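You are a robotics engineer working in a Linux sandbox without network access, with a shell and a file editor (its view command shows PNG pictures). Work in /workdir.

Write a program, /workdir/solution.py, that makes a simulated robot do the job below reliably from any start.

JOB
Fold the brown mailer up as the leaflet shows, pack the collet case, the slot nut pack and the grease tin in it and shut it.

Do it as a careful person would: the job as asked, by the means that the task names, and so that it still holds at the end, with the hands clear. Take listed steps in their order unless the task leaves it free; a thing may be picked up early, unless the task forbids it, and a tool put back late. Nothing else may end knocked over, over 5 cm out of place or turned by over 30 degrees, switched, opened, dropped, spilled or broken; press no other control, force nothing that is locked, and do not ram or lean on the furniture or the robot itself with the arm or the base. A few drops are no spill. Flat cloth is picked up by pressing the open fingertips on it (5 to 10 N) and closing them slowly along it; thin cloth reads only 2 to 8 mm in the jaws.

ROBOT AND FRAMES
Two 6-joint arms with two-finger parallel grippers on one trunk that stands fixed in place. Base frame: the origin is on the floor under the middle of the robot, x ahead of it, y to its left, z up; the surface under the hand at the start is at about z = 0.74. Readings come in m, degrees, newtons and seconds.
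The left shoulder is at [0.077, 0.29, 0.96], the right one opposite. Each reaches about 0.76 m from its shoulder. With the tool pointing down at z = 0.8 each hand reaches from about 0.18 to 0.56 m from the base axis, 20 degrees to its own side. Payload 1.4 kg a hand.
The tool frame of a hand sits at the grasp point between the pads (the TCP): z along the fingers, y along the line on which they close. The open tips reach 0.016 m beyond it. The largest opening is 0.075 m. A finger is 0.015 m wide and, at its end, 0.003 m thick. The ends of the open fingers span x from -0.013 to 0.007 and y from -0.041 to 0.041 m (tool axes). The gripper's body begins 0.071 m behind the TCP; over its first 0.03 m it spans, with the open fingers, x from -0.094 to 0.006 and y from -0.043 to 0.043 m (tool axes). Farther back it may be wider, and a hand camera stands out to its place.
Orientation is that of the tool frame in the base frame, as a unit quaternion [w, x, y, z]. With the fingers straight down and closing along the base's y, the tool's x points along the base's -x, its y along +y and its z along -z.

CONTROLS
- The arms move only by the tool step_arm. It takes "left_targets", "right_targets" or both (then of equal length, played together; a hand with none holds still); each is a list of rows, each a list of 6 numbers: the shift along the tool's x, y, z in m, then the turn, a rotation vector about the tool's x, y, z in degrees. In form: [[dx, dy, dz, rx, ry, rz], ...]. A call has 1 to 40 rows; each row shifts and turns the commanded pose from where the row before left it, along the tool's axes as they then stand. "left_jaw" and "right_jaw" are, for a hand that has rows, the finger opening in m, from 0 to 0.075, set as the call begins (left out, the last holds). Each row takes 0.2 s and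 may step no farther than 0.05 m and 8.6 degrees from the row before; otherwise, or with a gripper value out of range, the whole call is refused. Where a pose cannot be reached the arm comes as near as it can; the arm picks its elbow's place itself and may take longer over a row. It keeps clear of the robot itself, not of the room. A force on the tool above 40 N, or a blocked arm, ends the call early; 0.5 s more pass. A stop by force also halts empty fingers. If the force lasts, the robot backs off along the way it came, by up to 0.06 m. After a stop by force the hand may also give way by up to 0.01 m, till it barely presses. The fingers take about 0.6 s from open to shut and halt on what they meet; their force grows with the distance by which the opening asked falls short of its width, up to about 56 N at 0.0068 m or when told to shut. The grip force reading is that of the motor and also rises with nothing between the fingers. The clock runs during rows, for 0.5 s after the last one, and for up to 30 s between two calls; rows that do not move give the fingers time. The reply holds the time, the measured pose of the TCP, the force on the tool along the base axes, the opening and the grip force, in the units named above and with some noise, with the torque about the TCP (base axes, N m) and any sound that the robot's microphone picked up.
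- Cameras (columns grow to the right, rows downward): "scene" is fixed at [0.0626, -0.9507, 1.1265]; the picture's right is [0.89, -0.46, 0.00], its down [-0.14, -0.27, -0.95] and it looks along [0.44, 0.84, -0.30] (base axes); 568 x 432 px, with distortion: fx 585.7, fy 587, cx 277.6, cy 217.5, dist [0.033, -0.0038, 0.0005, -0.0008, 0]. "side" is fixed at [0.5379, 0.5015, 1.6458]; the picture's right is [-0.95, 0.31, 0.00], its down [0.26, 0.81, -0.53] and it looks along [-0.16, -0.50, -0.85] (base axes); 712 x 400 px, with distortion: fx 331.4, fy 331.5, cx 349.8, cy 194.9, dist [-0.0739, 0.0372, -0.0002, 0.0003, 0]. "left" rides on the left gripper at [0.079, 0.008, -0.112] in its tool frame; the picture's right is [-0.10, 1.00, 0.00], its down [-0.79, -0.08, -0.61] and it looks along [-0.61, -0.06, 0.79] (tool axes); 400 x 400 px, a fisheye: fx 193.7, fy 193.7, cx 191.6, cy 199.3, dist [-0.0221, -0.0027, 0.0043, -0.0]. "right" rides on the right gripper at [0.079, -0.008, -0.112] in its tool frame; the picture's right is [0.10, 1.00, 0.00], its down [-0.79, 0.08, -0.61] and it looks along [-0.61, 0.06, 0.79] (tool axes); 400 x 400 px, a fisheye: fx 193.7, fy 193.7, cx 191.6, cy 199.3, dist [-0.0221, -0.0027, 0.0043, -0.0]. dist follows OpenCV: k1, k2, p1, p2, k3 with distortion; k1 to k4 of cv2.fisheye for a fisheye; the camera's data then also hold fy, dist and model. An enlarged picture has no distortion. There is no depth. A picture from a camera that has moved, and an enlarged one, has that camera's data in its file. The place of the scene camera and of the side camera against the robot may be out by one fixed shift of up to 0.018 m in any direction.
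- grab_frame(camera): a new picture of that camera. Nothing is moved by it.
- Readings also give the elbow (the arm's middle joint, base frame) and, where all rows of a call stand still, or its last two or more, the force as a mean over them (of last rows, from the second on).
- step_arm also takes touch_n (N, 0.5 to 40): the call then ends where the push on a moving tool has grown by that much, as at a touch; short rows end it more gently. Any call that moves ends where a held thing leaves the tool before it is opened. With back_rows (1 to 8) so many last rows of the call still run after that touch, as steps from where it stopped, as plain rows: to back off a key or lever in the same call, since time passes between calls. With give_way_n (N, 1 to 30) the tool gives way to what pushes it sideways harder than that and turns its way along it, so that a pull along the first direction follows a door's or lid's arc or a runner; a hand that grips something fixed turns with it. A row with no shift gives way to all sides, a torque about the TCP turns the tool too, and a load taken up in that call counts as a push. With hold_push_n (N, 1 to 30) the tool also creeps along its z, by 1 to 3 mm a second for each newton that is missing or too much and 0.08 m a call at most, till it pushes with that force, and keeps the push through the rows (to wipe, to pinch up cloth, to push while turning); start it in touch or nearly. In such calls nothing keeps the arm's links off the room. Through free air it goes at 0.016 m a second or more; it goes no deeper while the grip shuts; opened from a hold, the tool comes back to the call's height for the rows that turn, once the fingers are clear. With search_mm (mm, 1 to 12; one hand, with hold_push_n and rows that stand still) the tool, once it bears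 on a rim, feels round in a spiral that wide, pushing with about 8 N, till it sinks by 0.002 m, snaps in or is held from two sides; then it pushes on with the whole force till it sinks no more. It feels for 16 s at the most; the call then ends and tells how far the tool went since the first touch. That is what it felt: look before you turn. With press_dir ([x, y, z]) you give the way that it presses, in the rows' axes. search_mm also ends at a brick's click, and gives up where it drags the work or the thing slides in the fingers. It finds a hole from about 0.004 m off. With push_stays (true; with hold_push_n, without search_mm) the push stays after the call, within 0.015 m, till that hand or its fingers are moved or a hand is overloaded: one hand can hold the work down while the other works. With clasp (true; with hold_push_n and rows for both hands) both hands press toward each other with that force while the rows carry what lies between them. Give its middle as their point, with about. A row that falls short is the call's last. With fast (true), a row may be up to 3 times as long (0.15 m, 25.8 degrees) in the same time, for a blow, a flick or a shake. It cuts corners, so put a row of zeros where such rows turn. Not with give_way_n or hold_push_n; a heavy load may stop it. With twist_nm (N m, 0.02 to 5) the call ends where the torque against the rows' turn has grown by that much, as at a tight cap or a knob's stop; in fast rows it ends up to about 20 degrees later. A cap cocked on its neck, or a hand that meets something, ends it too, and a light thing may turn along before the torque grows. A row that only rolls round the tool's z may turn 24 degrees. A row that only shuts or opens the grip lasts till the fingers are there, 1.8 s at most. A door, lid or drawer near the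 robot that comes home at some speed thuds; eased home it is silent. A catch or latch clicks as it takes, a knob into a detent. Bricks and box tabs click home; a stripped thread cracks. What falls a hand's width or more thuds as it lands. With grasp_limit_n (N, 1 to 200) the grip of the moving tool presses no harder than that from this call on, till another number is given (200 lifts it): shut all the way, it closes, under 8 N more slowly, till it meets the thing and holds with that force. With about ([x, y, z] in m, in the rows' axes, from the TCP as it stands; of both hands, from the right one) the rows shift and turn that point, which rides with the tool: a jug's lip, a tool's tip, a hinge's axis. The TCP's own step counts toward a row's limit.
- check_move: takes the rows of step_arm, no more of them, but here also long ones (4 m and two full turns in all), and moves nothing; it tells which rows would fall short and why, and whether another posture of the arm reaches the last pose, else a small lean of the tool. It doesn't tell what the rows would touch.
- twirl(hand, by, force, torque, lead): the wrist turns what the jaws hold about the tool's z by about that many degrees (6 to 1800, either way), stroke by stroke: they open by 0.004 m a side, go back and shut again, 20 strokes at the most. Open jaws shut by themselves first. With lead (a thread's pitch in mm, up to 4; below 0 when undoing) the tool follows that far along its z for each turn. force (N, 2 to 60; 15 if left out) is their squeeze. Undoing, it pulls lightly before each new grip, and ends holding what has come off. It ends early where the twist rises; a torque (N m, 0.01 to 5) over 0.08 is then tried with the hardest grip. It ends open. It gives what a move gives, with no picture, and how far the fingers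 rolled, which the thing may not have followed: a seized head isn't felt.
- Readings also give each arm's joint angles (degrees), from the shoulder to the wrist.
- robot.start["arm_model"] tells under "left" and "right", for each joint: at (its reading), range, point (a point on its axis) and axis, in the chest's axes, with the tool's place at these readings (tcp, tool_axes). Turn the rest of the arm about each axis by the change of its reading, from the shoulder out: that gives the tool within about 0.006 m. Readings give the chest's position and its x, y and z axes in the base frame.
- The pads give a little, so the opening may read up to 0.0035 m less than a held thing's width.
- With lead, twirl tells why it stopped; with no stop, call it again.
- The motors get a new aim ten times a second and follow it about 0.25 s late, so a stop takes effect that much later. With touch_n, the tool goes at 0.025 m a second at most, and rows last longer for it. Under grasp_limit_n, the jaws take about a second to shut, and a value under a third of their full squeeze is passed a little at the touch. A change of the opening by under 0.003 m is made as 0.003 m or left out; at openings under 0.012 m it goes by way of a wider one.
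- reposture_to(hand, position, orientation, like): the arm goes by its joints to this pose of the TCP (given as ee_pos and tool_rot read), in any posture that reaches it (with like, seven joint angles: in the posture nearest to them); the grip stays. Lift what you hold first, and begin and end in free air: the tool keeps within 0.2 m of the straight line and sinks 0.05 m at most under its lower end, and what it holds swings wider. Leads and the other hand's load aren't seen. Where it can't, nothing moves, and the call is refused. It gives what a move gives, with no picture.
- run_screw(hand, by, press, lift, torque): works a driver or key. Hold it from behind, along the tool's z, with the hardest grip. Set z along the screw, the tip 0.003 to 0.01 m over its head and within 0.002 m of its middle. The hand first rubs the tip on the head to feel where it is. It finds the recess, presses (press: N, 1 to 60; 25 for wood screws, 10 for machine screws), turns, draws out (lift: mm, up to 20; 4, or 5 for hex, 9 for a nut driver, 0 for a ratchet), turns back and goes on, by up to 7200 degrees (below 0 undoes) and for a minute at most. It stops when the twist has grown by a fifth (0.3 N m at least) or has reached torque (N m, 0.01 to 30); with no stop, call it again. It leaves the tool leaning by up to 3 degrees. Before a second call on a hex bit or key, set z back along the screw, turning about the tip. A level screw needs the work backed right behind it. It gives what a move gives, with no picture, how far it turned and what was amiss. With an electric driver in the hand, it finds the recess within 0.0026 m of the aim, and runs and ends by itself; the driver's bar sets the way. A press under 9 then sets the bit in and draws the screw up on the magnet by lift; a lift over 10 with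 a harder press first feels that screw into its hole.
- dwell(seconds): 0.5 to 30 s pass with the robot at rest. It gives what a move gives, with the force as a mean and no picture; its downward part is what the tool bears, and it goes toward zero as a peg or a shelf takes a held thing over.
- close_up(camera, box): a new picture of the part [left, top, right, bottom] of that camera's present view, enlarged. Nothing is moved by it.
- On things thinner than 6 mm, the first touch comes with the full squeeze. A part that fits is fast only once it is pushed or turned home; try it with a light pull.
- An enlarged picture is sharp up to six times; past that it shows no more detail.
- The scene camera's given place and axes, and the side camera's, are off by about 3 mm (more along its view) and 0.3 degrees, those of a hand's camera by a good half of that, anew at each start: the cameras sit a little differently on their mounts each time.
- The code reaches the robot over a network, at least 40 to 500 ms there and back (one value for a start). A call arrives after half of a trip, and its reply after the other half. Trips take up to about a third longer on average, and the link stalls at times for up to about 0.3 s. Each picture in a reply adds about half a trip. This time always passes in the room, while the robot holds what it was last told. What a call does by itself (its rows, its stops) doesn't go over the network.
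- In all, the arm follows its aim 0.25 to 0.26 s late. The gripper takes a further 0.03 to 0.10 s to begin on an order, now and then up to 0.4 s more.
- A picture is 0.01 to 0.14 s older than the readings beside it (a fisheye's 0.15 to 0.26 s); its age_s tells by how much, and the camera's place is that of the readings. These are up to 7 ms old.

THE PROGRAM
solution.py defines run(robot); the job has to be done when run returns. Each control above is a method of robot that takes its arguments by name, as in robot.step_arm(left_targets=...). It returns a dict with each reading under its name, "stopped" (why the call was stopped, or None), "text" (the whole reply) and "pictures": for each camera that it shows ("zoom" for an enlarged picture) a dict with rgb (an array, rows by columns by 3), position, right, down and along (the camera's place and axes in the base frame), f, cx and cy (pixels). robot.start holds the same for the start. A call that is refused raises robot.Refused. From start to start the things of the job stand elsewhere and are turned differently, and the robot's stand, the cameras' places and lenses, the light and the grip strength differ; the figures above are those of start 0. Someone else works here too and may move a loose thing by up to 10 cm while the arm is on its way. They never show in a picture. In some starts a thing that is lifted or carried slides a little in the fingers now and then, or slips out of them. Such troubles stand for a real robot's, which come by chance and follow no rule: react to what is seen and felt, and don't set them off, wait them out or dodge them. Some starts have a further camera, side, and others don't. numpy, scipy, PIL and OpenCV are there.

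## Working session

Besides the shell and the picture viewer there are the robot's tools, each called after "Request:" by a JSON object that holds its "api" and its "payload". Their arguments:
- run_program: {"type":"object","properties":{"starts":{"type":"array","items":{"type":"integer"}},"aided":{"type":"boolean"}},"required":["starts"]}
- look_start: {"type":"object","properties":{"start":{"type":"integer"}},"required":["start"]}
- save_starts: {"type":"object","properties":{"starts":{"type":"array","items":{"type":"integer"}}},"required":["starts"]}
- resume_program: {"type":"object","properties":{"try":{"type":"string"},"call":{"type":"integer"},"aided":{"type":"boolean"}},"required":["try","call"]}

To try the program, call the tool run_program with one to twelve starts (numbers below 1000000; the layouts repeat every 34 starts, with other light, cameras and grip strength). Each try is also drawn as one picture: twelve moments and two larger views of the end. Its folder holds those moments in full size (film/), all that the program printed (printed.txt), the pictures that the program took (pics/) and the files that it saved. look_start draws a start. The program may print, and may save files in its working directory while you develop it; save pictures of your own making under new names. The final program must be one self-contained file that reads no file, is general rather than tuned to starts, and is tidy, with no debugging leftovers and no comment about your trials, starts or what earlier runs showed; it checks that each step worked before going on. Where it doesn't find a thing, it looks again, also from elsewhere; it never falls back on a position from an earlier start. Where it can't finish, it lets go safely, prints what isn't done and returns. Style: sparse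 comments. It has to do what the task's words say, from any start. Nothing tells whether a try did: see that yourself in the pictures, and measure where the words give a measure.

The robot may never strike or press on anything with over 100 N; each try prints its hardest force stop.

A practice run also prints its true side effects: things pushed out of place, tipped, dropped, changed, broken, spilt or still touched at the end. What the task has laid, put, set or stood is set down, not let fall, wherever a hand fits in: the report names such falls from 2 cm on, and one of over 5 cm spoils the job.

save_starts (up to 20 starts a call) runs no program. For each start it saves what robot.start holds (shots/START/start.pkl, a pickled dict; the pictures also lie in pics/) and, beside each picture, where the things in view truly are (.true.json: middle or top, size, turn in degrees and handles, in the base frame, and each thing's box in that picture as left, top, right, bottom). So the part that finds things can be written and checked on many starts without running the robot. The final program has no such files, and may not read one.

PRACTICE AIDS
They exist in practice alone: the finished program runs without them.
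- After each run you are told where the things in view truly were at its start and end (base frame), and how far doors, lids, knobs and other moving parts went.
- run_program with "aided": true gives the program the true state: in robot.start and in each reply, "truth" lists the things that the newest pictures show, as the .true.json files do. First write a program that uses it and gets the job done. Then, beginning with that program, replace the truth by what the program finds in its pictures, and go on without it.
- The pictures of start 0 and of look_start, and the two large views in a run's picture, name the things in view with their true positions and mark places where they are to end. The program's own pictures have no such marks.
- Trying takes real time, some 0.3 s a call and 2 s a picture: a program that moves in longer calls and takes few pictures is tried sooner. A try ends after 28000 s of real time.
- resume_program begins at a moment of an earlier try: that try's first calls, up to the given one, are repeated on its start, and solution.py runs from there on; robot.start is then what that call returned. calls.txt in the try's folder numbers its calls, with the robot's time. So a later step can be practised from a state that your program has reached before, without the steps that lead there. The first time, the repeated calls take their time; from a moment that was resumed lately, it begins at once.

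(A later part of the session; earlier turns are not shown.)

```bash
cd /workdir; cat src/f_move.py
```

```text
# ---------------------------------------------------------------- making room and bringing the mailer round
DIP = 26
DIPS = DIP, 38, 12, 0, -15, -25, -33
BITE = 11
# Places on the flat mailer's edge that a fingertip can push, with the edge's outward direction.
EDGES = [(s * u, v, 90 - s * (90 - normal)) for s in (1, -1) for u, v, normal in (
    (204.2, 0, 0), (140, 76, 0), (140, -76, 0), (125.8, 171, 0), (128, 95.5, 60), (128, -95.5, -60), (104, 196.7, 70),
    (50, -106.6, -90), (40, 257.3, 90))]
# Where the fingers come low while folding.
LANES = [(s * u, v) for s in (1, -1) for u, v in ((235, -25), (235, 35), (170, -75), (170, 60), (160, 170), (0, 260), (110, 260))]


def clasps():
    """Pairs of edge places that face each other, with the direction from the first to the second and the edges' own."""
    for *a, out_a in EDGES:
        for *b, out_b in EDGES:
            way = np.degrees(np.arctan2(b[1] - a[1], b[0] - a[0]))
            skews = wrap(A([out_a + 180, out_b]) - way)
            if abs(skews).max() < 24 and a != b:
                yield A([(*a, 0), (*b, 0)]), way, skews


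def distance_to(states, spots):
    """For each cell of the table, how far it is from the mailer in these states and from fingers at these spots."""
    free = np.ones(GRID.shape[:2], 'u1')
    for state in states:
        for outline in np.split(rims(state)[0], CUTS):
            cv2.fillPoly(free, [cells(outline)[:, ::-1].copy()], 0)
    for spot in spots:
        cv2.circle(free, cells(spot)[::-1].tolist(), 35 // CELL, 0, -1)
    return cv2.distanceTransform(free, cv2.DIST_L2, 5) * CELL


class Station:
    """Where the mailer may lie for a step: ranges of x and y, and spheres round it (u, v, z, radius) that must clear the room."""

    def __init__(self, bench, xs, ys, outposts, wish):
        self.bench, self.outposts = bench, A(outposts, float)
        self.xs, self.ys = np.maximum(xs, bench.near + 85), np.minimum(ys, bench.left - 250)
        places = [A([x, y, -90]) for x in np.linspace(*self.xs, 5) for y in np.linspace(*self.ys, 12)]
        self.goal = max(places, key=lambda place: self.room(place) - np.linalg.norm((place[:2] - wish[:2]) * (.3, .06)))

    def room(self, state):
        centres = self.outposts[:, :3] @ Rz(state[2]).T + (*state[:2], 0)
        return min((self.bench.room(centres) - self.outposts[:, 3]).min(), 22)

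    def suits(self, state):
        x, y, yaw = state[:3]
        return (self.xs[0] - 5 < x < self.xs[1] + 9 and self.ys[0] - 18 < y < self.ys[1] + 10 and abs(yaw + 90) < 4.5
                and self.room(state) > self.room(self.goal) - 9)


class Mover(Job):
    def find(self, thing, arm=None):
        """Make sure where a thing lies: from where the arm stands, else in the last views, else by looking around."""
        def seen(views):
            return thing.refine(views, allowed, thing.place) or thing.refine(views, allowed, thing.search(views, allowed))

        allowed = self.bench.on_table(GRID) & (self.bench.off_leaflet(GRID) > 5)
        if seen([self.look(arm)] if arm else self.views):
            return
        targets = [(x, y, 0) for y in (-250, 300, 0, -450) for x in (400, 520)]
        for target in targets if thing.place is None else [thing.place, *targets]:
            hand = self.left if target[1] > self.centre[1] else self.right
            poses = [self.sight(hand, target, *sight) for sight in SIGHTS]
            pose = max(poses, key=lambda pose: min(self.ease(hand, pose, floor=60), 25))
            if self.ease(hand, pose, floor=60) > 10:
                self.travel({self.other(hand): self.rest(self.other(hand))})
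                self.travel({hand: pose}, rest=2)
                if seen([self.look(hand)]):
                    return
        raise Trouble(f'the {thing.name} is not to be found')

    def grasp(self, thing, place, heading, dip, height=0, push=0):
        """Jaws across a thing, the camera toward `heading`; the tool point is the middle of its underside."""
        R = askew(heading - 90, 0, heading, dip)
        at = TIP + R.T @ Rz(heading) @ A([(-15 - thing.berth[1]) * max(dip / DIP, -.5), 0, BITE - thing.size[2]])
        return Pose(place + UP * height, R, at, -push * UP)

    def grasp_ease(self, arm, thing, place, heading, dip):
        others = [other for other in self.things if other is not thing and other.place is not None]
        low = min(self.ease(arm, self.grasp(thing, place, heading, dip), jaw=thing.size[1] + 22, things=others), arm.side * place[1] + 110)
        return low if low < 0 else min(low, self.ease(arm, self.grasp(thing, place, heading, dip, 60)))

    def best_grasp(self, thing, dips):
        """The arm, heading and dip that take a thing most freely, and how freely."""
        headings = range(60, 301, 20) if thing.round else (thing.yaw % 360, (thing.yaw + 180) % 360)
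        options = [(arm, heading, dip) for arm in self.arms for heading in headings for dip in dips]
        ease, _, best = max((min(self.grasp_ease(arm, thing, thing.place, heading, dip), 22) - abs(dip - DIP) / 12 - abs(heading - 180) / 90
                             + arm.side * (thing.place[1] - 30) / 80, -k, (arm, heading, dip)) for k, (arm, heading, dip) in enumerate(options))
        return best, self.grasp_ease(best[0], thing, thing.place, *best[1:])

    def holds(self, arm, thing):
        return thing.size[1] - 2.7 < arm.width < thing.size[1] + 3

    def carry(self, arm, thing, *waypoints, **options):
        if self.holds(arm, thing):
            self.rig.move(arm, *waypoints, **options)
        if not self.holds(arm, thing):
            raise Trouble(f'the {thing.name} is not in the hand')

    def pick_up(self, thing, dips, height, by_ends=False):
        """Look at a thing from close by, take it and lift it; returns arm, heading and dip, or None if no grasp is free."""
        least = 3
        thing.name_sides(by_ends)
        for _ in range(8):
            (arm, heading, dip), ease = self.best_grasp(thing, dips)
            if ease < least:
                return None
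            place, yaw = thing.place, thing.yaw
            self.travel({self.other(arm): self.rest(self.other(arm))})
            with suppress(Trouble):
                self.travel({arm: self.grasp(thing, place, heading, dip, 60)}, {arm: thing.size[1] + 22}, rest=2)
            self.find(thing, arm)
            turn = 0 if thing.round else wrap(2 * (thing.yaw - yaw)) / 2
            if np.linalg.norm(thing.place - place) > 15 or abs(turn) > 15:
                continue
            place, heading = thing.place, heading + turn
            try:
                self.rig.move(arm, self.grasp(thing, place, heading, dip, 28), speed=60, rest=0)
                self.rig.settle(arm)
                self.rig.move(arm, self.grasp(thing, place, heading, dip), speed=30)
                self.rig.grip(arm, thing.size[1] - 4.5, 5)
                self.carry(arm, thing, self.grasp(thing, place, heading, dip, height), speed=60)
                return arm, heading, dip
            except Trouble as trouble:
                print(f'picking up the {thing.name}: {trouble}')
                if 'reach' in str(trouble):
                    least = min(ease + 4, 22)
            if self.holds(arm, thing):
                self.put_down(arm, thing, dip)
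            else:
                self.back_off()
            self.find(thing, arm)
        raise Trouble(f'the {thing.name} cannot be picked up')

    def put_down(self, arm, thing, dip):
        """Lower a thing to the table where it is, if the hand still has it, and lift the hand."""
        at, (p, R) = self.grasp(thing, UP, 0, dip).at, arm.pose(arm.goal)
        thing.place, thing.yaw = (p + R @ at) * (1, 1, 0), np.degrees(np.arctan2(R[1, 0], R[0, 0]))
        if self.holds(arm, thing):
            low = Pose(thing.place, R, at)
            with suppress(Trouble):
                self.rig.move(arm, low, Pose(thing.place, R, at, -3 * UP), speed=25)
            self.rig.move(arm, low, jaw=thing.size[1] + 16, rest=3)
        self.rig.move(arm, Pose(thing.place + UP * 60, R, at), speed=60, rest=2)

    def park(self, thing, now, later):
        """Set a thing down where it is out of the way now and, if it can be, later as well."""
        held = self.pick_up(thing, DIPS, 40) or self.pick_up(thing, DIPS, 40, by_ends=True)
        if not held:
            raise Trouble(f'the {thing.name} is out of reach')
        arm, heading, dip = held
        start, apart = thing.place, np.full(now.shape, 130.)
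        for other in self.things:
            if other is not thing and other.place is not None:
                apart = np.minimum(apart, np.linalg.norm(GRID - other.place, axis=2))
        merit = np.minimum(later, 75) + apart / 3 - np.linalg.norm(GRID - start, axis=2) / 25 + np.minimum(self.bench.room(GRID), 130) / 6
        merit[(now < thing.radius + 18) | (apart < 85) | ~self.bench.on_table(GRID, thing.radius + 15)] = -np.inf
        spots, merit = GRID[::4, ::4].reshape(-1, 3), merit[::4, ::4].ravel()
        order = np.argsort(-merit)[:np.isfinite(merit).sum()]
        choices = ((spot, turn, bow) for spot in spots[order] for turn in (180, 180 - 35 * arm.side, 180 - 70 * arm.side, 180 + 35 * arm.side)
                   if min(self.grasp_ease(arm, thing, spot, turn, d) for d in (dip, DIP)) > 14 for bow in (0, 50, 100))
        for spot, turn, bow in choices:
            way = [self.grasp(thing, start + (spot - start) * s - ALONG * bow * sin(180 * s ** .6), heading + (turn - heading) * s, dip, 40)
                   for s in np.linspace(0, 1, 10)[1:]]
            if min(self.ease(arm, pose, jaw=thing.size[1]) for pose in way) > 2 and self.bench.room(A([pose.place for pose in way])).min() > thing.radius:
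                break
        else:
            spot, turn, way = start, heading, [self.grasp(thing, start, heading, dip, 40)]
        with suppress(Trouble):
            self.carry(arm, thing, *way, self.grasp(thing, spot, turn, dip, 12), speed=90, rest=0)
        self.put_down(arm, thing, dip)
        self.find(thing, arm)
        if spot is start:
            raise Trouble(f'there is no room to put the {thing.name} aside')

    def clear(self, now, later):
        """Move aside whatever lies in the area needed now; True if anything had to be moved."""
        moved = False
        for _ in range(8):
            blocking = [thing for thing in self.things if now[tuple(cells(thing.place))] < thing.radius + 6]
            if not blocking:
                return moved
            self.park(max(blocking, key=lambda thing: self.best_grasp(thing, (DIP, 12))[1]), now, later)
            moved = True
        raise Trouble('the things cannot be got out of the way')

    def span(self):
        """Jaw opening for sliding the mailer: narrower once the lid stands, to keep the hands off its wings."""
        return 44 if self.angles['back'] > 30 else 75

    def pad(self, arm, clasp, state, dip, gap=0, height=0, down=0., squeeze=0., pull=NO_FORCE):
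        """The outer finger's pad against the flat mailer's edge."""
        (spots, way, skews), axes, k = clasp, Rz(state[2]), self.arms.index(arm)
        R = Rz(skews[k]) @ askew(way + 90 + 90 * arm.side, np.degrees(9.2 / self.span()), way - 90, dip)
        inward = arm.side * unit(spots[1] - spots[0])
        place = (*state[:2], height) + axes @ (spots[k] - inward * gap) - ALONG * max(height - 10, 0) / 3
        return Pose(place, axes @ R, fingertip(R, -inward, self.span()), axes @ inward * squeeze + pull - down * UP)

    def stroke(self, clasp, path):
        """How far along a path this clasp can take the mailer, and each hand's dip."""
        def reach(arm, dip):
            for k, state in enumerate(path):
                pose = self.pad(arm, clasp, state, dip, 8)
                if abs(wrap(state[2] + clasp[1] + 90)) > 48 or not self.bench.on_table(pose.place, 12) or self.ease(arm, pose) < 9:
                    return k
            return len(path)

        best = [max((reach(arm, dip), -dip) for dip in (3, 14, 26)) for arm in self.arms]
        return min(best)[0] - 1, [-dip for _, dip in best]

    def routes(self, goal):
        """Ways to the goal on which the mailer clears the leaflet and the wall, the shortest first."""
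        def middle(state):
            return A([*(state[:2] + (Rz(state[2]) @ MIDDLE)[:2]), state[2]])

        def room(path):
            return min(self.bench.room(outline @ Rz(yaw).T + (x, y, 0)).min() for x, y, yaw in path)

        outline, start, end = rims(flat(0, 0, 0))[0][::4], middle(self.state), middle(goal)
        end[2] = start[2] + wrap(end[2] - start[2])
        turns = [start[:2], end[:2], *((x, end[1] + y) for x in np.minimum((400, 440), self.bench.wall - 238) for y in (-40, 0, 40, 80, 120))]
        ways = [[start, end], *([start, (*turn, start[2]), (*turn, end[2]), end] for turn in turns)]
        ways += [[start, (*turn, (start[2] + end[2]) / 2), end] for turn in turns[2:]]
        paths = []
        for way in map(A, ways):
            path = [start]
            for a, b in zip(way, way[1:]):
                path += list(np.linspace(a, b, 1 + int(np.ceil(np.linalg.norm((b - a) / (25, 25, 7)))))[1:])
            paths.append(A([(*(point[:2] - (Rz(point[2]) @ MIDDLE)[:2]), point[2]) for point in path]))
        least = min(room(paths[0][[0, -1]]) - 2, 10)
        return sorted((path for path in paths if room(path) > least), key=len)

    def plan(self, goal):
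        """The strokes that bring the mailer to its goal: each a clasp, the dips and a path."""
        plans = []
        for path in self.routes(goal):
            strokes = []
            while len(path) > 1:
                _, (steps, dips), clasp = max(((found[0] - abs(clasp[2]).max() / 10 - 5 * self.slips.count(clasp[0].tolist()) + 3 * (found[0] == len(path) - 1), found, clasp) for clasp in clasps()
                                               for found in [self.stroke(clasp, path)]), key=lambda choice: (choice[1][0] > 0, choice[0]))
                if steps < 1:
                    break
                strokes.append((clasp, dips, path[:steps + 1]))
                path = path[steps:]
            else:
                plans.append(strokes)
                if len(strokes) == 1 or len(plans) == 3:
                    break
        if not plans:
            raise Trouble('the mailer cannot be brought within reach')
        return min(plans, key=len)

    def drag(self, clasp, dips, path):
        """Clasp the flat mailer between two finger pads and slide it along a path."""
        def hands(state, *how, pulls=(NO_FORCE, NO_FORCE)):
            return {arm: self.pad(arm, clasp, state, dip, *how, pull=pull) for arm, dip, pull in zip(self.arms, dips, pulls)}

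        def through(*stages, **options):
            return self.rig.lines({arm: [stage[arm] for stage in stages] for arm in self.arms}, **options)

        here, end = path[0], path[-1]
        self.travel(hands(here, 9, 45), {arm: self.span() for arm in self.arms})
        through(hands(here, 9, 10), rest=0)
        through(hands(here, 9, 0), hands(here, 9, 0, 3), speed=25)
        through(hands(here, 0, 0, 3, 2), hands(here, 0, 0, 2, 6), speed=25)
        for k, (a, b) in enumerate(zip(path, path[1:])):
            tips = [arm.point(pose.at) for arm, pose in hands(a).items()]
            tell(self, f'span {np.linalg.norm(tips[1] - tips[0]) - np.linalg.norm(clasp[0][1] - clasp[0][0]):.0f} z {tips[0][2]:.1f} {tips[1][2]:.1f}') if k < 2 else 0
            if np.linalg.norm(tips[1] - tips[0]) < np.linalg.norm(clasp[0][1] - clasp[0][0]) - 32:
                raise Trouble('a finger slips off the edge')
            steps = (*(b - a)[:2], 0) + clasp[0] @ (Rz(b[2]) - Rz(a[2])).T
            through(hands(b, 0, 0, 1, 6, pulls=[.8 * step / (np.linalg.norm(step) + 2) for step in steps]), speed=60, rest=0)
            self.locate(np.r_[b, self.state[3:]])
        through(hands(end, 0, 0, .8, 5), hands(end, 0, 2, 0, 1), hands(end, 10, 4), hands(end, 14, 45), speed=50)

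    def choose_stations(self):
        """Where the mailer is to lie while its long walls are raised, for its ears and sides, and for packing."""
        first = Station(self.bench, (376, 388), (20, 75), ((126, 202, 86, 22), (235, 60, 20, 10), (140, 105, 0, 5), (77, 257, 0, 0)), (384, 35))
        second = Station(self.bench, (362, 386), (20, 135), ((274, 85, 58, 22), (335, 22, 42, 22), (356, 35, 179, 52), (374, 15, 171, 52)), first.goal)
        third = Station(self.bench, (390, 394), (20, 70), ((228, 23, 72, 22), (283, 73, 176, 26), (308, 23, 212, 52)), (392, 35))
        self.stations = first, second, third

    def square_up(self, station):
        """Slide the mailer, one or both long walls raised, by the ends of its flat sides."""
        def slide():
            def room(arm, dip):
                return min(15, *(self.room(arm, self.pad(arm, clasp, state, dip, 12, height), self.span()) for state in path for height in (0, 45)))

            clasp = A([(-204.2, 0, 0), (204.2, 0, 0)]), 0, (0, 0)
            path = np.linspace(self.state[:3], station.goal, 2 + int(np.linalg.norm((self.state[:3] - station.goal) / (25, 25, 7))))
            self.drag(clasp, [max((3, 14, 26, 36), key=lambda dip: room(arm, dip)) for arm in self.arms], path)

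        if all(abs(self.angles['outer' + end]) + abs(self.angles['top' + end] + self.angles['inner' + end]) < 7 for end in 'LR'):
            self.attempt('squaring the mailer up', slide, {wall: (self.angles[wall], 4) for wall in ('back', 'front')},
                         lambda: station.suits(self.state), 2, needed=False)

    def make_way(self):
        """Put aside what is in the way, or else slide the mailer on by one stroke; True once all is in place."""
        goal, second = (station.goal for station in self.stations[:2])
        lanes = [(x, y, 0) + Rz(yaw) @ (u, v, 0) for x, y, yaw in (goal, second) for u, v in LANES]
        for thing in self.things:
            self.find(thing)
        if self.stations[0].suits(self.state):
            self.work_area = distance_to([self.state, flat(*second)], lanes)
            return not self.clear(self.work_area, self.work_area)
        strokes = self.plan(goal)
        areas = [([flat(*state) for state in path], [self.pad(arm, clasp, state, 0, 8).place for state in path for arm in self.arms])
                 for clasp, _, path in strokes]
        later = distance_to(sum((area[0] for area in areas), [flat(*second)]), sum((area[1] for area in areas), lanes))
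        if not self.clear(distance_to(*areas[0]), later):
            self.aimed = strokes[0]
            self.drag(*strokes[0])

    def arrange(self):
        """Bring the mailer before the robot with its lid away from it, and put the things out of the way."""
        self.choose_stations()
        troubles = 0
        for _ in range(24):
            self.aimed = None
            try:
                if self.make_way():
                    return
            except Trouble as trouble:
                print(f'bringing the mailer into place: {trouble}')
                self.back_off()
                troubles += 1
                if troubles > 8:
                    break
            self.inspect()
            if self.aimed and (abs(wrap(self.state[:3] - self.aimed[2][-1])) > (20, 20, 8)).any():
                self.slips.append(self.aimed[0][0].tolist())
        raise Trouble('the mailer cannot be brought into place')
```

```bash
cd /workdir; cat src/g_fold.py
```

```text
# ---------------------------------------------------------------- folding
# Card springs back, so walls and ears are bent to their stop at 140 degrees and held there for a while.
# Front wall, its ear, skew of the fingers, push, downward push.
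FRONT_ROLL = ((0, 35, 6, 0, 0), (40, 34, 22, 0, 0), (70, 26, 42, 0, 0), (100, 6, 56, 0, 0), (120, 0, 58, 0, 0), (143, -6, 57, 0, 3))
# Back wall, lid, its wing, skew of the fingers, push, downward push.
BACK_ROLL = ((0, 0, 33, 20, 0, 0), (25, 3, 25, 5, 2, 0), (60, 4, 15, -15, 2, 0), (84, 4, 5, -23, 1.5, 0), (84, 4, 5, -23, 1, 3.5))
BACK_OVER = ((100, 4, 0, -27, 1, 4), (115, 2, -3, -27, 0, 4), (128, 3, -5, -27, 0, 4), (141, 4, -5, -27, 0, 5))
# Outer wall, wall top, inner wall, tilt and dip of the hand, jaw, push, reach along the inner wall, inward pull.
SIDE_SWEEP = ((8, 0, 0, 54, 9, 0, 0, 33, 0), (25, 5, 5, 54, 12, 0, .5, 33, 0), (45, 10, 6, 48, 22, 0, 1, 33, 0),
              (70, 16, 8, 33, 32, 12, 1, 33, 0), (90, 20, 10, 20, 36, 22, 1.5, 31, 0))
SIDE_CREASE = ((90, 38, 17, 12, 38, 50, 3, 20, 0), (90, 66, 17, 8, 38, 60, 4.5, 17, 1.4), (90, 82, 22, 4, 38, 60, 6, 18, 1.8),
               (90, 80, 20, 4, 38, 60, 3, 18, 1.8), (90, 86, 42, 0, 38, 60, 3.5, 34, 1.5), (90, 88, 58, 0, 36, 56, 3, 42, 1))
SIDE = 'outer', 'top', 'inner'
SPRUNG = 52, 44, 70
ACROSS = aim(Rz(15) @ Ry(22) @ ALONG, A([0, -1, 0]))


def partway(stages, angle):
    """The stage at which the first column has this angle, and the stages that follow it."""
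    return A([np.interp(angle, A(stages)[:, 0], column) for column in A(stages).T]), [stage for stage in stages if stage[0] > angle + 5]


class Folder(Mover):
    def inspect(self, changed=None):
        """Also notice a locked side that has sprung open."""
        super().inspect(changed)
        for arm in list(self.locked):
            state = self.state.copy()
            state[[3 + CREASES.index(name + END[arm.side]) for name in SIDE]] = SPRUNG
            if agreement(self.views, state) > agreement(self.views, self.state):
                print('a side wall has sprung open')
                self.locked.remove(arm)
                self.locate(state)

    def hold(self, arm, u, v, R, force=14, over=45):
        """Press the card to the table with shut fingertips."""
        def pose(height, push=0):
            return self.at(arm, (u, v, height), R, CORNER, -push * UP)

        self.travel({arm: pose(over)}, {arm: 0})
        self.rig.move(arm, pose(14), rest=0)
        self.rig.move(arm, pose(3), pose(3, 3), pose(3, force), speed=25)
        tell(self, f'hold {u} {v} {force}', arm, CORNER)

    def hold_base(self, arm):
        self.hold(arm, -24, 3, lean(188, 44, 183), 11, 85)

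    def leave_base(self, arm):
        self.shift(arm, (0, 0, 40), (-60, 0, 50), (-90, 0, 10), rest=0)

    def prise(self, arm, edge, length, turn, dip, angle, moment=110, press=6, jaw=75, give=12):
        """Lift a flat flap by friction, one pad pushing on its free edge while the other finger just clears the card."""
        edge = A([*edge, 0.])
        crease = edge + ALONG * length

        def lying(gap, height=0, inward=0, down=0):
            return self.at(arm, edge - ALONG * gap + UP * height, R, at, ALONG * inward - UP * down)

        def arc(a, radius=length, press=0., torque=0.):
            out, up = UP * sin(a) - ALONG * cos(a), UP * cos(a) + ALONG * sin(a)
            return self.at(arm, crease + out * radius, R, at, torque * up - press * out)

        def lift(angles):
            self.rig.move(arm, *(arc(a, length, press, moment / length * min(1, a / give)) for a in angles), speed=40)
            along, _, up = self.local(arm, at) - crease
            tell(self, f'prised {np.degrees(np.arctan2(up, -along)):.0f} r{np.hypot(along, up):.0f}/{length}', arm, at)
            return np.degrees(np.arctan2(up, -along)), np.hypot(along, up)

        for clearance in (9.5, 6, 14):
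            R = Rz(turn) @ askew(180, np.degrees(clearance / jaw), -90, dip)
            at = fingertip(R, -ALONG, jaw)
            self.travel({arm: lying(12, 35)}, {arm: jaw})
            self.rig.move(arm, lying(12, 10), rest=0)
            self.rig.move(arm, lying(12), lying(11, 0, 0, 3.5), lying(0, 0, 2, 3.5), lying(0, 0, press + 1, 3), speed=25)
            now, radius = lift((8, 16, 24))
            if radius > length - 13:
                break
            self.rig.move(arm, arc(35, radius), lying(12, 35), speed=50)
        else:
            raise Trouble('the finger slips off the edge')
        now, radius = lift(np.arange(32, angle + 1, 8))
        if now < angle - 3:
            now, radius = lift([min(2 * angle - now, angle + 16)])
        self.rig.move(arm, arc(now - 3), arc(now - 10, length + 16), arc(now - 10, length + 36), speed=40)
        tell(self, 'let go')
        if now > angle + 9:
            raise Trouble('the finger slips off the edge')

    def fork(self, panel, angles, spot, skew, push=0, down=0):
        """The left jaws on both faces of a flap, the fingers turned by `skew` in its plane."""
        pose = self.on_panel(self.left, panel, angles, (*spot, 0), aim((cos(skew), sin(skew), 0), A([0, -1, 0])), TIP, UP * push)
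        pose.push -= UP * down
        return pose

    def wing_fork(self, back, lid, wing, *how):
        return self.fork('wingL', {'back': back, 'lid': lid, 'wingL': wing}, (-102, 160), *how)

    def ear_fork(self, front, ear, skew, *how):
        """The fingers turn about the middle of their pads, 9 mm behind the tips."""
        return self.fork('front earL', {'front': front, 'front earL': ear}, (9 * cos(skew) - 117, 9 * sin(skew) - 80), skew, *how)

    def pinch(self, fork, wall):
        """Slip one finger under a raised flap and shut the other on it."""
        def pose(out, height):
            return Pose(fork.place + self.axes @ (-out, 0, height), fork.R)

        rig, arm = self.rig, self.left
        jaw, height = np.interp(wall, (0, 25), (32, 40)), np.interp(wall, (0, 25), (6.5, 3))
        self.travel({arm: pose(40, 30)}, {arm: jaw})
        rig.move(arm, pose(40, height + .5), speed=40)
        rig.settle(arm)
        rig.move(arm, pose(0, height), speed=40)
        rig.grip(arm, 0)
        tell(self, 'shut', arm)
        self.still_pinched(arm)

    def still_pinched(self, arm):
        if not 1 < arm.width < 5:
            raise Trouble('the card is not between the fingers')

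    def raise_front(self):
        """Take the front wall by its left ear and roll it up."""
        rig, (L, R), front = self.rig, self.arms, max(self.angles['front'], 0)
        start, stages = partway(FRONT_ROLL, front * (front > 6))
        self.hold(R, -30, 15, lean(185, 38, 185), 14)
        if front + self.angles['front earL'] < 20:
            self.prise(L, (-140, -75), 50, 0, 3, 40, 55, 4.5)
        self.pinch(self.ear_fork(*start), front)
        rig.move(L, *(self.ear_fork(*stage) for stage in stages), speed=50)
        tell(self, 'over', L)
        self.still_pinched(L)
        rig.wait(16)
        rig.move(L, self.ear_fork(110, 0, 58, 0, 2), self.ear_fork(86, 0, 58, 0, 2), speed=50)
        tell(self, 'back', L)
        rig.grip(L, 30)
        self.shift(L, (-35, 0, 55))
        self.shift(R, UP * 45, rest=0)
        tell(self, 'out')

    def raise_back(self):
        """Take the lid by its left wing and roll it up, and the back wall with it."""
        rig, (L, R), back = self.rig, self.arms, max(self.angles['back'], 0)
        start, stages = partway(BACK_ROLL, back * (back > 6))
        if back < 10:
            self.hold(R, -45, 162, lean(232, 36, -80), 12)
            if self.angles['wingL'] < 20:
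                self.prise(L, (-125.8, 168), 44, 0, 22, 40)
            self.pinch(self.wing_fork(*BACK_ROLL[0]), 0)
            self.shift(R, UP * 80, rest=0)
        self.hold(R, -50, 0, lean(188, 45, 195), 14, 70)
        if back >= 10:
            self.pinch(self.wing_fork(back, self.angles['lid'], *start[2:4]), back)
        rig.move(L, *(self.wing_fork(*stage) for stage in stages), speed=50)
        tell(self, 'up', L)
        self.still_pinched(L)
        self.shift(R, (0, 0, 30), (-170, -20, 30), rest=0)
        rig.move(L, *(self.wing_fork(*stage) for stage in BACK_OVER), speed=50)
        tell(self, 'over', L)
        self.still_pinched(L)
        rig.wait(14)
        rig.move(L, self.wing_fork(120, 0, -5, -27, 0, 2), self.wing_fork(100, 0, -3, -27, 0, 1), self.wing_fork(88, -2, 0, -27), speed=50)
        rig.grip(L, 30)
        self.shift(L, (-60, -10, 25))
        tell(self, 'out')

    def fold_ear(self, arm, wall):
        """Push an ear round to its stop with the fingertips, so that it comes to rest near square."""
        s, name = (1 if wall == 'back' else -1), wall + ' earL'

        def pose(a, push=0., beyond=0, lift=0):
            late = np.clip((a - 30) / 50, 0, 1)
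            turn, shift = panel_frames({wall: 82 + 8 * late, name: a})[name]
            if s > 0:
                R, at, radius = lean(230 - 10 * late, 50 + 5 * late, 302 + 8 * late), TIP + (1 - late) * A([7, 0, -16]), 49 - 13 * late
            else:
                R, at, radius = lean(185, 45, 190), TIP, 36
            place = turn @ (-90 - radius - beyond, s * (75 - (4 - 2 * s) * late), -2 - 3 * late) + shift + UP * lift
            return self.at(arm, place, R, at, turn @ (push * A([.8 * (1 - late), -.4 * late, 0]) * (s > 0) + push * UP))

        gap = -3 if s > 0 else -20
        self.travel({arm: pose(gap, 0, 30, 60)}, {arm: 0})
        self.rig.move(arm, pose(gap, 0, 30), pose(gap, 0, 8), speed=60)
        self.rig.move(arm, pose(0, .5), pose(30, 1), *(pose(a, 1.5) for a in (60, 90, 115, 142)), speed=45)
        tell(self, 'ear', arm)
        self.rig.wait(8)
        self.rig.move(arm, pose(130), pose(100), pose(70), pose(60, 0, 40, 20), pose(60, 0, 50, 70), speed=60)
        tell(self, 'out')

    def hook(self, arm, u, v):
        """A fingertip behind the lid's wing."""
        R = lean(195, 66, 195)
        return self.at(arm, (u, v, 114), R, fingertip(R, A([0, 1, 0]), 75) * [0, 1, 1])

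    def erect(self):
        """Folding the ears has leant both walls outward: nudge them upright again."""
        (L, R), poke = self.arms, lean(180, 25, 180)

        def stage(u, v, front, height=40):
            return self.hook(L, u, v), self.at(R, (-55, front, height), poke, fingertip(poke, A([0, -1, 0]), 50) * [0, 1, 1])

        behind = np.interp(self.angles['back'], (55, 72), (160, 118))
        self.travel(dict(zip((L, R), stage(-165, behind, -82, 90))), {L: 75, R: 50})
        for stages in ([(-108, behind, -82), (-108, 50, -55)], [(-108, 75, -70), (-108, 100, -82), (-165, 100, -82, 90)]):
            self.rig.lines(dict(zip((L, R), zip(*(stage(*s) for s in stages)))), speed=60)
            tell(self, 'erect')

    def on_side(self, arm, outer, top, inner, R, jaw, push=0., reach=33, lift=0, finger=ALONG):
        """A fingertip on the outer face of a side's inner wall."""
        return self.on_panel(arm, 'innerL', {'outerL': outer, 'topL': top, 'innerL': inner}, (-153.1 - reach, -3, lift - 3),
                             R, fingertip(R, finger, jaw) * [0, 1, 1], UP * push, True)

    def side_angles(self, arm):
        """How far a side's outer wall is raised, and how far its inner wall is bent against that."""
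        outer, top, inner = (self.angles[name + END[arm.side]] for name in SIDE)
        return A([outer, top + inner])

    def lift_side(self, arm):
        """Get one finger under a flat side and crease it up far enough for the shut fingers."""
        def scoop(outer, reach, lift=0, push=0):
            top = max(outer / 10, bent * (outer > 10))
            return self.on_side(arm, outer, top, outer / 10, Rz(24) @ askew(180, 52, -90, 8), 32, push, reach, lift, -ALONG)

        raised, bent = self.side_angles(arm)
        if raised + bent < 14:
            self.prise(arm, (-204.2, 0), 54, 10, 8, 56, 125, 7, 52, 24)
        self.travel({arm: scoop(0, 72, 35)}, {arm: 32})
        self.rig.move(arm, scoop(0, 68, 14), scoop(0, 64, 6.5), speed=25)
        self.rig.settle(arm)
        self.rig.move(arm, scoop(0, 44, 6.5), scoop(3, 37, 1), speed=30)
        tip = scoop(0, 0).at * [1, arm.side, 1]
        tell(self, 'under', arm, tip)
        if self.local(arm, tip)[0] < -199:
            raise Trouble('the finger does not get under the side')
        self.rig.move(arm, scoop(20, 35, 0, 1), scoop(40, 35, 0, 1), scoop(60, 35, 0, 1), scoop(40, 35), scoop(20, 37), scoop(10, 70), speed=55)
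        tell(self, 'scooped')

    def astride(self):
        """Jaws across a side wall, the wrist dipped clear of the lid as far as the robot's body allows."""
        return askew(180, 0, -90, np.interp(self.centre[0], (366, 386), (30, 38)))

    def clamp(self, arm, u, z):
        return self.at(arm, (u, 3, z), self.astride())

    def shim(self, arm, out=0, height=0, push=0, v=-40):
        """Shut fingers laid across the top of a side wall."""
        return self.at(arm, (-85 - out, v, 59.5 + height), ACROSS, TIP - UP * 9, -push * UP)

    def hold_wall(self, arm):
        """Bear on the top of a locked side, which also seats its tabs; returns the holding pose."""
        poses = [self.shim(arm, 0, 0, push, 0) for push in (0, 3, 15)]
        self.travel({arm: self.shim(arm, 15, 35, 0, 0)}, {arm: 0})
        self.rig.move(arm, self.shim(arm, 0, 8, 0, 0), speed=60, rest=0)
        self.rig.move(arm, *poses, speed=25)
        tell(self, 'wall held', arm, TIP - UP * 9)
        return poses[-1]

    def straddle(self, arm):
        """Bear on the card with open fingers, one on either side of a pair of ears; returns the holding pose."""
        def pose(height, push=0):
            return self.at(arm, (-95, 3, height), Rz(-12) @ Ry(-3) @ askew(180, 0, -90, 31), TIP, -push * UP)

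        self.travel({arm: pose(75)}, {arm: 44})
        self.rig.move(arm, pose(16), speed=60, rest=0)
        self.rig.move(arm, pose(6), pose(6, 3), pose(6, 11), speed=25)
        tell(self, 'straddle', arm)
        return pose(6, 11)

    def lock_side(self, arm, clicks, hold):
        """Wring a rolled side: each swing of the gripping hand drags the inner wall farther down, till both tabs click.

        A wall that has lain flat on the ears through eight swings counts as home too; the next look tells whether it stays.
        """
        rig, other, flat_swings = self.rig, self.other(arm), 0

        def pose(tilt, down=0):
            return self.at(arm, (-89, -2, 28), Ry(tilt) @ self.astride(), A([0, 0, 7.]), -down * UP)

        def move(goal, speed=30, **options):
            """A stop also takes the push off the holding hand, which must press again."""
            with suppress(Trouble):
                if not other.push.any():
                    rig.move(other, hold, speed=25)
            with suppress(Trouble):
                rig.move(arm, goal, speed=speed, **options)

        move(self.clamp(arm, -80, 18), jaw=32, rest=2)
        for start in 6 * (-24, -8, -8):
            move(pose(start), rest=2)
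            move(pose(start, 5), jaw=0, rest=4)
            tilt = start
            for step in (-16, -8, -3, 2, 7, 11):
                if step >= start and rig.clicks < clicks and 7 < arm.width < 34:
                    tilt = step
                    move(pose(tilt, 14), 15)
                    tell(self, f'wring {tilt}', arm)
            missed = not 7 < arm.width < 34
            flat_swings += 7 < arm.width < 12.5
            move(pose(tilt, 8), rest=1)
            move(pose(tilt), jaw=max(arm.width + 20, 30), rest=3)
            if rig.clicks >= clicks or flat_swings == 8 or missed:
                break
        move(self.clamp(arm, -89, 18), jaw=60, rest=2)
        move(self.clamp(arm, -89, 75), 60)
        return rig.clicks >= clicks or flat_swings == 8

    def catch_side(self, arm):
        """Take up a rolled side that has sprung open: one finger raises its outer wall, the other bends its inner wall down."""
        def pose(u, z, tilt, jaw):
            R = Ry(-tilt) @ askew(180, 0, -90, 34)
            return self.at(arm, (u, 0, z), R, fingertip(R, -ALONG, jaw) * [0, 1, 1])

        self.travel({arm: pose(-165, 70, 35, 70)}, {arm: 70})
        self.rig.move(arm, pose(-160, 36, 35, 70), pose(-97, 36, 35, 70), speed=60)
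        tell(self, 'caught')
        for stage in ((-97, 34, 15, 50), (-97, 22, 0, 44)):
            self.rig.move(arm, pose(*stage), jaw=stage[3], speed=40)
            tell(self, 'caught')

    def sweep_side(self, arm, reached):
        """Sweep a side up with one fingertip and roll its inner wall over the ears."""
        raised, bent = self.side_angles(arm)

        def pose(outer, top, inner, tilt, dip, jaw, push, reach, inward, lift=0):
            R = Rz(np.interp(outer, (25, 70), (24, 0))) @ Ry(-tilt) @ askew(180, 0, -90, dip)
            pose = self.on_side(arm, outer, max(top, (bent - inner) * (outer > 20)), inner, R, jaw, push, reach, lift)
            pose.push += self.axes @ ALONG * arm.side * inward
            return pose

        def through(stages):
            for stage in stages:
                self.rig.move(arm, pose(*stage), jaw=stage[5], speed=50, rest=0)
            tell(self, f'{stage}', arm, pose(*stage).at * [1, arm.side, 1])

        if raised > 25:
            start, stages = partway(SIDE_SWEEP, raised)
            self.travel({arm: pose(*start[:6], 0, 33, 0, -35)}, {arm: start[5]})
            through([start, *stages])
        else:
            self.lift_side(arm)
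            through([(8, 0, 0, 54, 9, 0, 0, 70, 0), *SIDE_SWEEP])
        reached((52, 15), (35, 20), (12, 10))
        for stage in SIDE_CREASE:
            with suppress(Trouble):
                through([stage])

    def roll_side(self, arm, clicks, expected):
        """Roll a side in and lock it while the other hand holds the far end; `expected` follows how far it has got."""
        other, first, end = self.other(arm), not self.locked, END[arm.side]

        def reached(*angles):
            expected.update(zip((name + end for name in SIDE), angles))

        reached(*((self.angles[name + end], doubt) for name, doubt in zip(SIDE, (10, 12, 2))))
        if first:
            expected.update({'back': (80, 6), 'front': (82, 6)})
            self.square_up(self.stations[1])
            self.keep_upright(75)
        hold = self.straddle(other) if first else self.hold_wall(other)
        if (self.side_angles(arm) > (35, 55)).all():
            self.catch_side(arm)
        else:
            self.sweep_side(arm, reached)
        reached((70, 20), (60, 20), (80, 25))
        if self.lock_side(arm, clicks, hold):
            self.locked.add(arm)
            reached((90, 2), (81, 0), (99, 0))
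            expected.update({'back': (87, 4), 'front': (87, 4), 'front ear' + end: (90, 0), 'back ear' + end: (90, 0)})
        self.shift(other, (0, -9, 75), speed=80)
        tell(self, 'out')

    def carry_box(self, goal):
        """Clasp the box low on its outer walls with shut fingers and slide it; gripping a wall would draw its tabs."""
        def pose(arm, u, z, push=0):
            return self.at(arm, (u, 3, z), Ry(-35) @ askew(180, 0, -90, 26), TIP, push * ALONG)

        self.travel({arm: pose(arm, -135, 60) for arm in self.arms}, {arm: 0 for arm in self.arms})
        self.both(pose, (-110, 16), speed=60)
        self.both(pose, (-97, 16, 1), (-97, 16, 5), speed=25)
        tell(self, 'clasped', self.left)
        tell(self, 'clasped', self.right)
        self.locate(np.r_[goal, self.state[3:]])
        self.both(pose, (-97, 16, 5), speed=30, rest=2)
        self.both(pose, (-97, 16), (-110, 18), (-135, 60), speed=50)
        tell(self, 'carried')

    def square_box(self):
        station = self.stations[2]
        self.attempt('squaring the box up', lambda: self.carry_box(station.goal), None, lambda: station.suits(self.state), 2, needed=False)

    def stand(self, least, *names):
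        return all(self.angles[name] > least for name in names)

    def keep_upright(self, least):
        self.attempt('setting the walls upright', self.erect, {'back': (81, 6), 'front': (82, 6)},
                     lambda: self.stand(least, 'back', 'front'), 2, needed=False)

    def fold_front(self):
        self.attempt('raising the front wall', self.raise_front, {'front': (82, 12), 'front earL': (0, 10)}, lambda: self.stand(70, 'front'), 7)

    def fold_back(self):
        def step():
            self.square_up(self.stations[0])
            self.raise_back()

        self.attempt('raising the back wall', step, {'back': (81, 12), 'lid': (0, 6), 'wingL': (0, 10)}, lambda: self.stand(70, 'back'), 7)

    def fold_ears(self):
        def unfolded(arm):
            return [wall for wall in ('back', 'front') if not self.stand(least - 4 * (wall == 'front'), f'{wall} ear{END[arm.side]}')]

        def step(arm):
            self.square_up(self.stations[1])
            self.hold_base(self.other(arm))
            for wall in unfolded(arm):
                self.fold_ear(arm, wall)
            self.leave_base(self.other(arm))

        for least in (75, 75, 70, 65):
            for arm in self.arms:
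                expected = {'back': (74, 6), 'front': (77, 6), **{f'{wall} ear{END[arm.side]}': (82, 10) for wall in unfolded(arm)}}
                self.keep_upright(66)
                self.attempt('folding the ears in', lambda: step(arm), expected, lambda: not unfolded(arm), 1, needed=False)
            self.keep_upright(79)
            if not any(map(unfolded, self.arms)):
                return
        raise Trouble('the ears do not stay folded in')

    def fold_sides(self):
        for _ in range(4):
            for arm in (self.right, self.left):
                clicks, expected = self.rig.clicks + 2, {}
                self.attempt('rolling a side wall in', lambda: self.roll_side(arm, clicks, expected), expected,
                             lambda: arm in self.locked or self.rig.clicks >= clicks, 7)
                if arm not in self.locked:
                    break
            if len(self.locked) == 2:
                self.square_box()
            if len(self.locked) == 2:
                return
        raise Trouble('the side walls do not stay locked')
```

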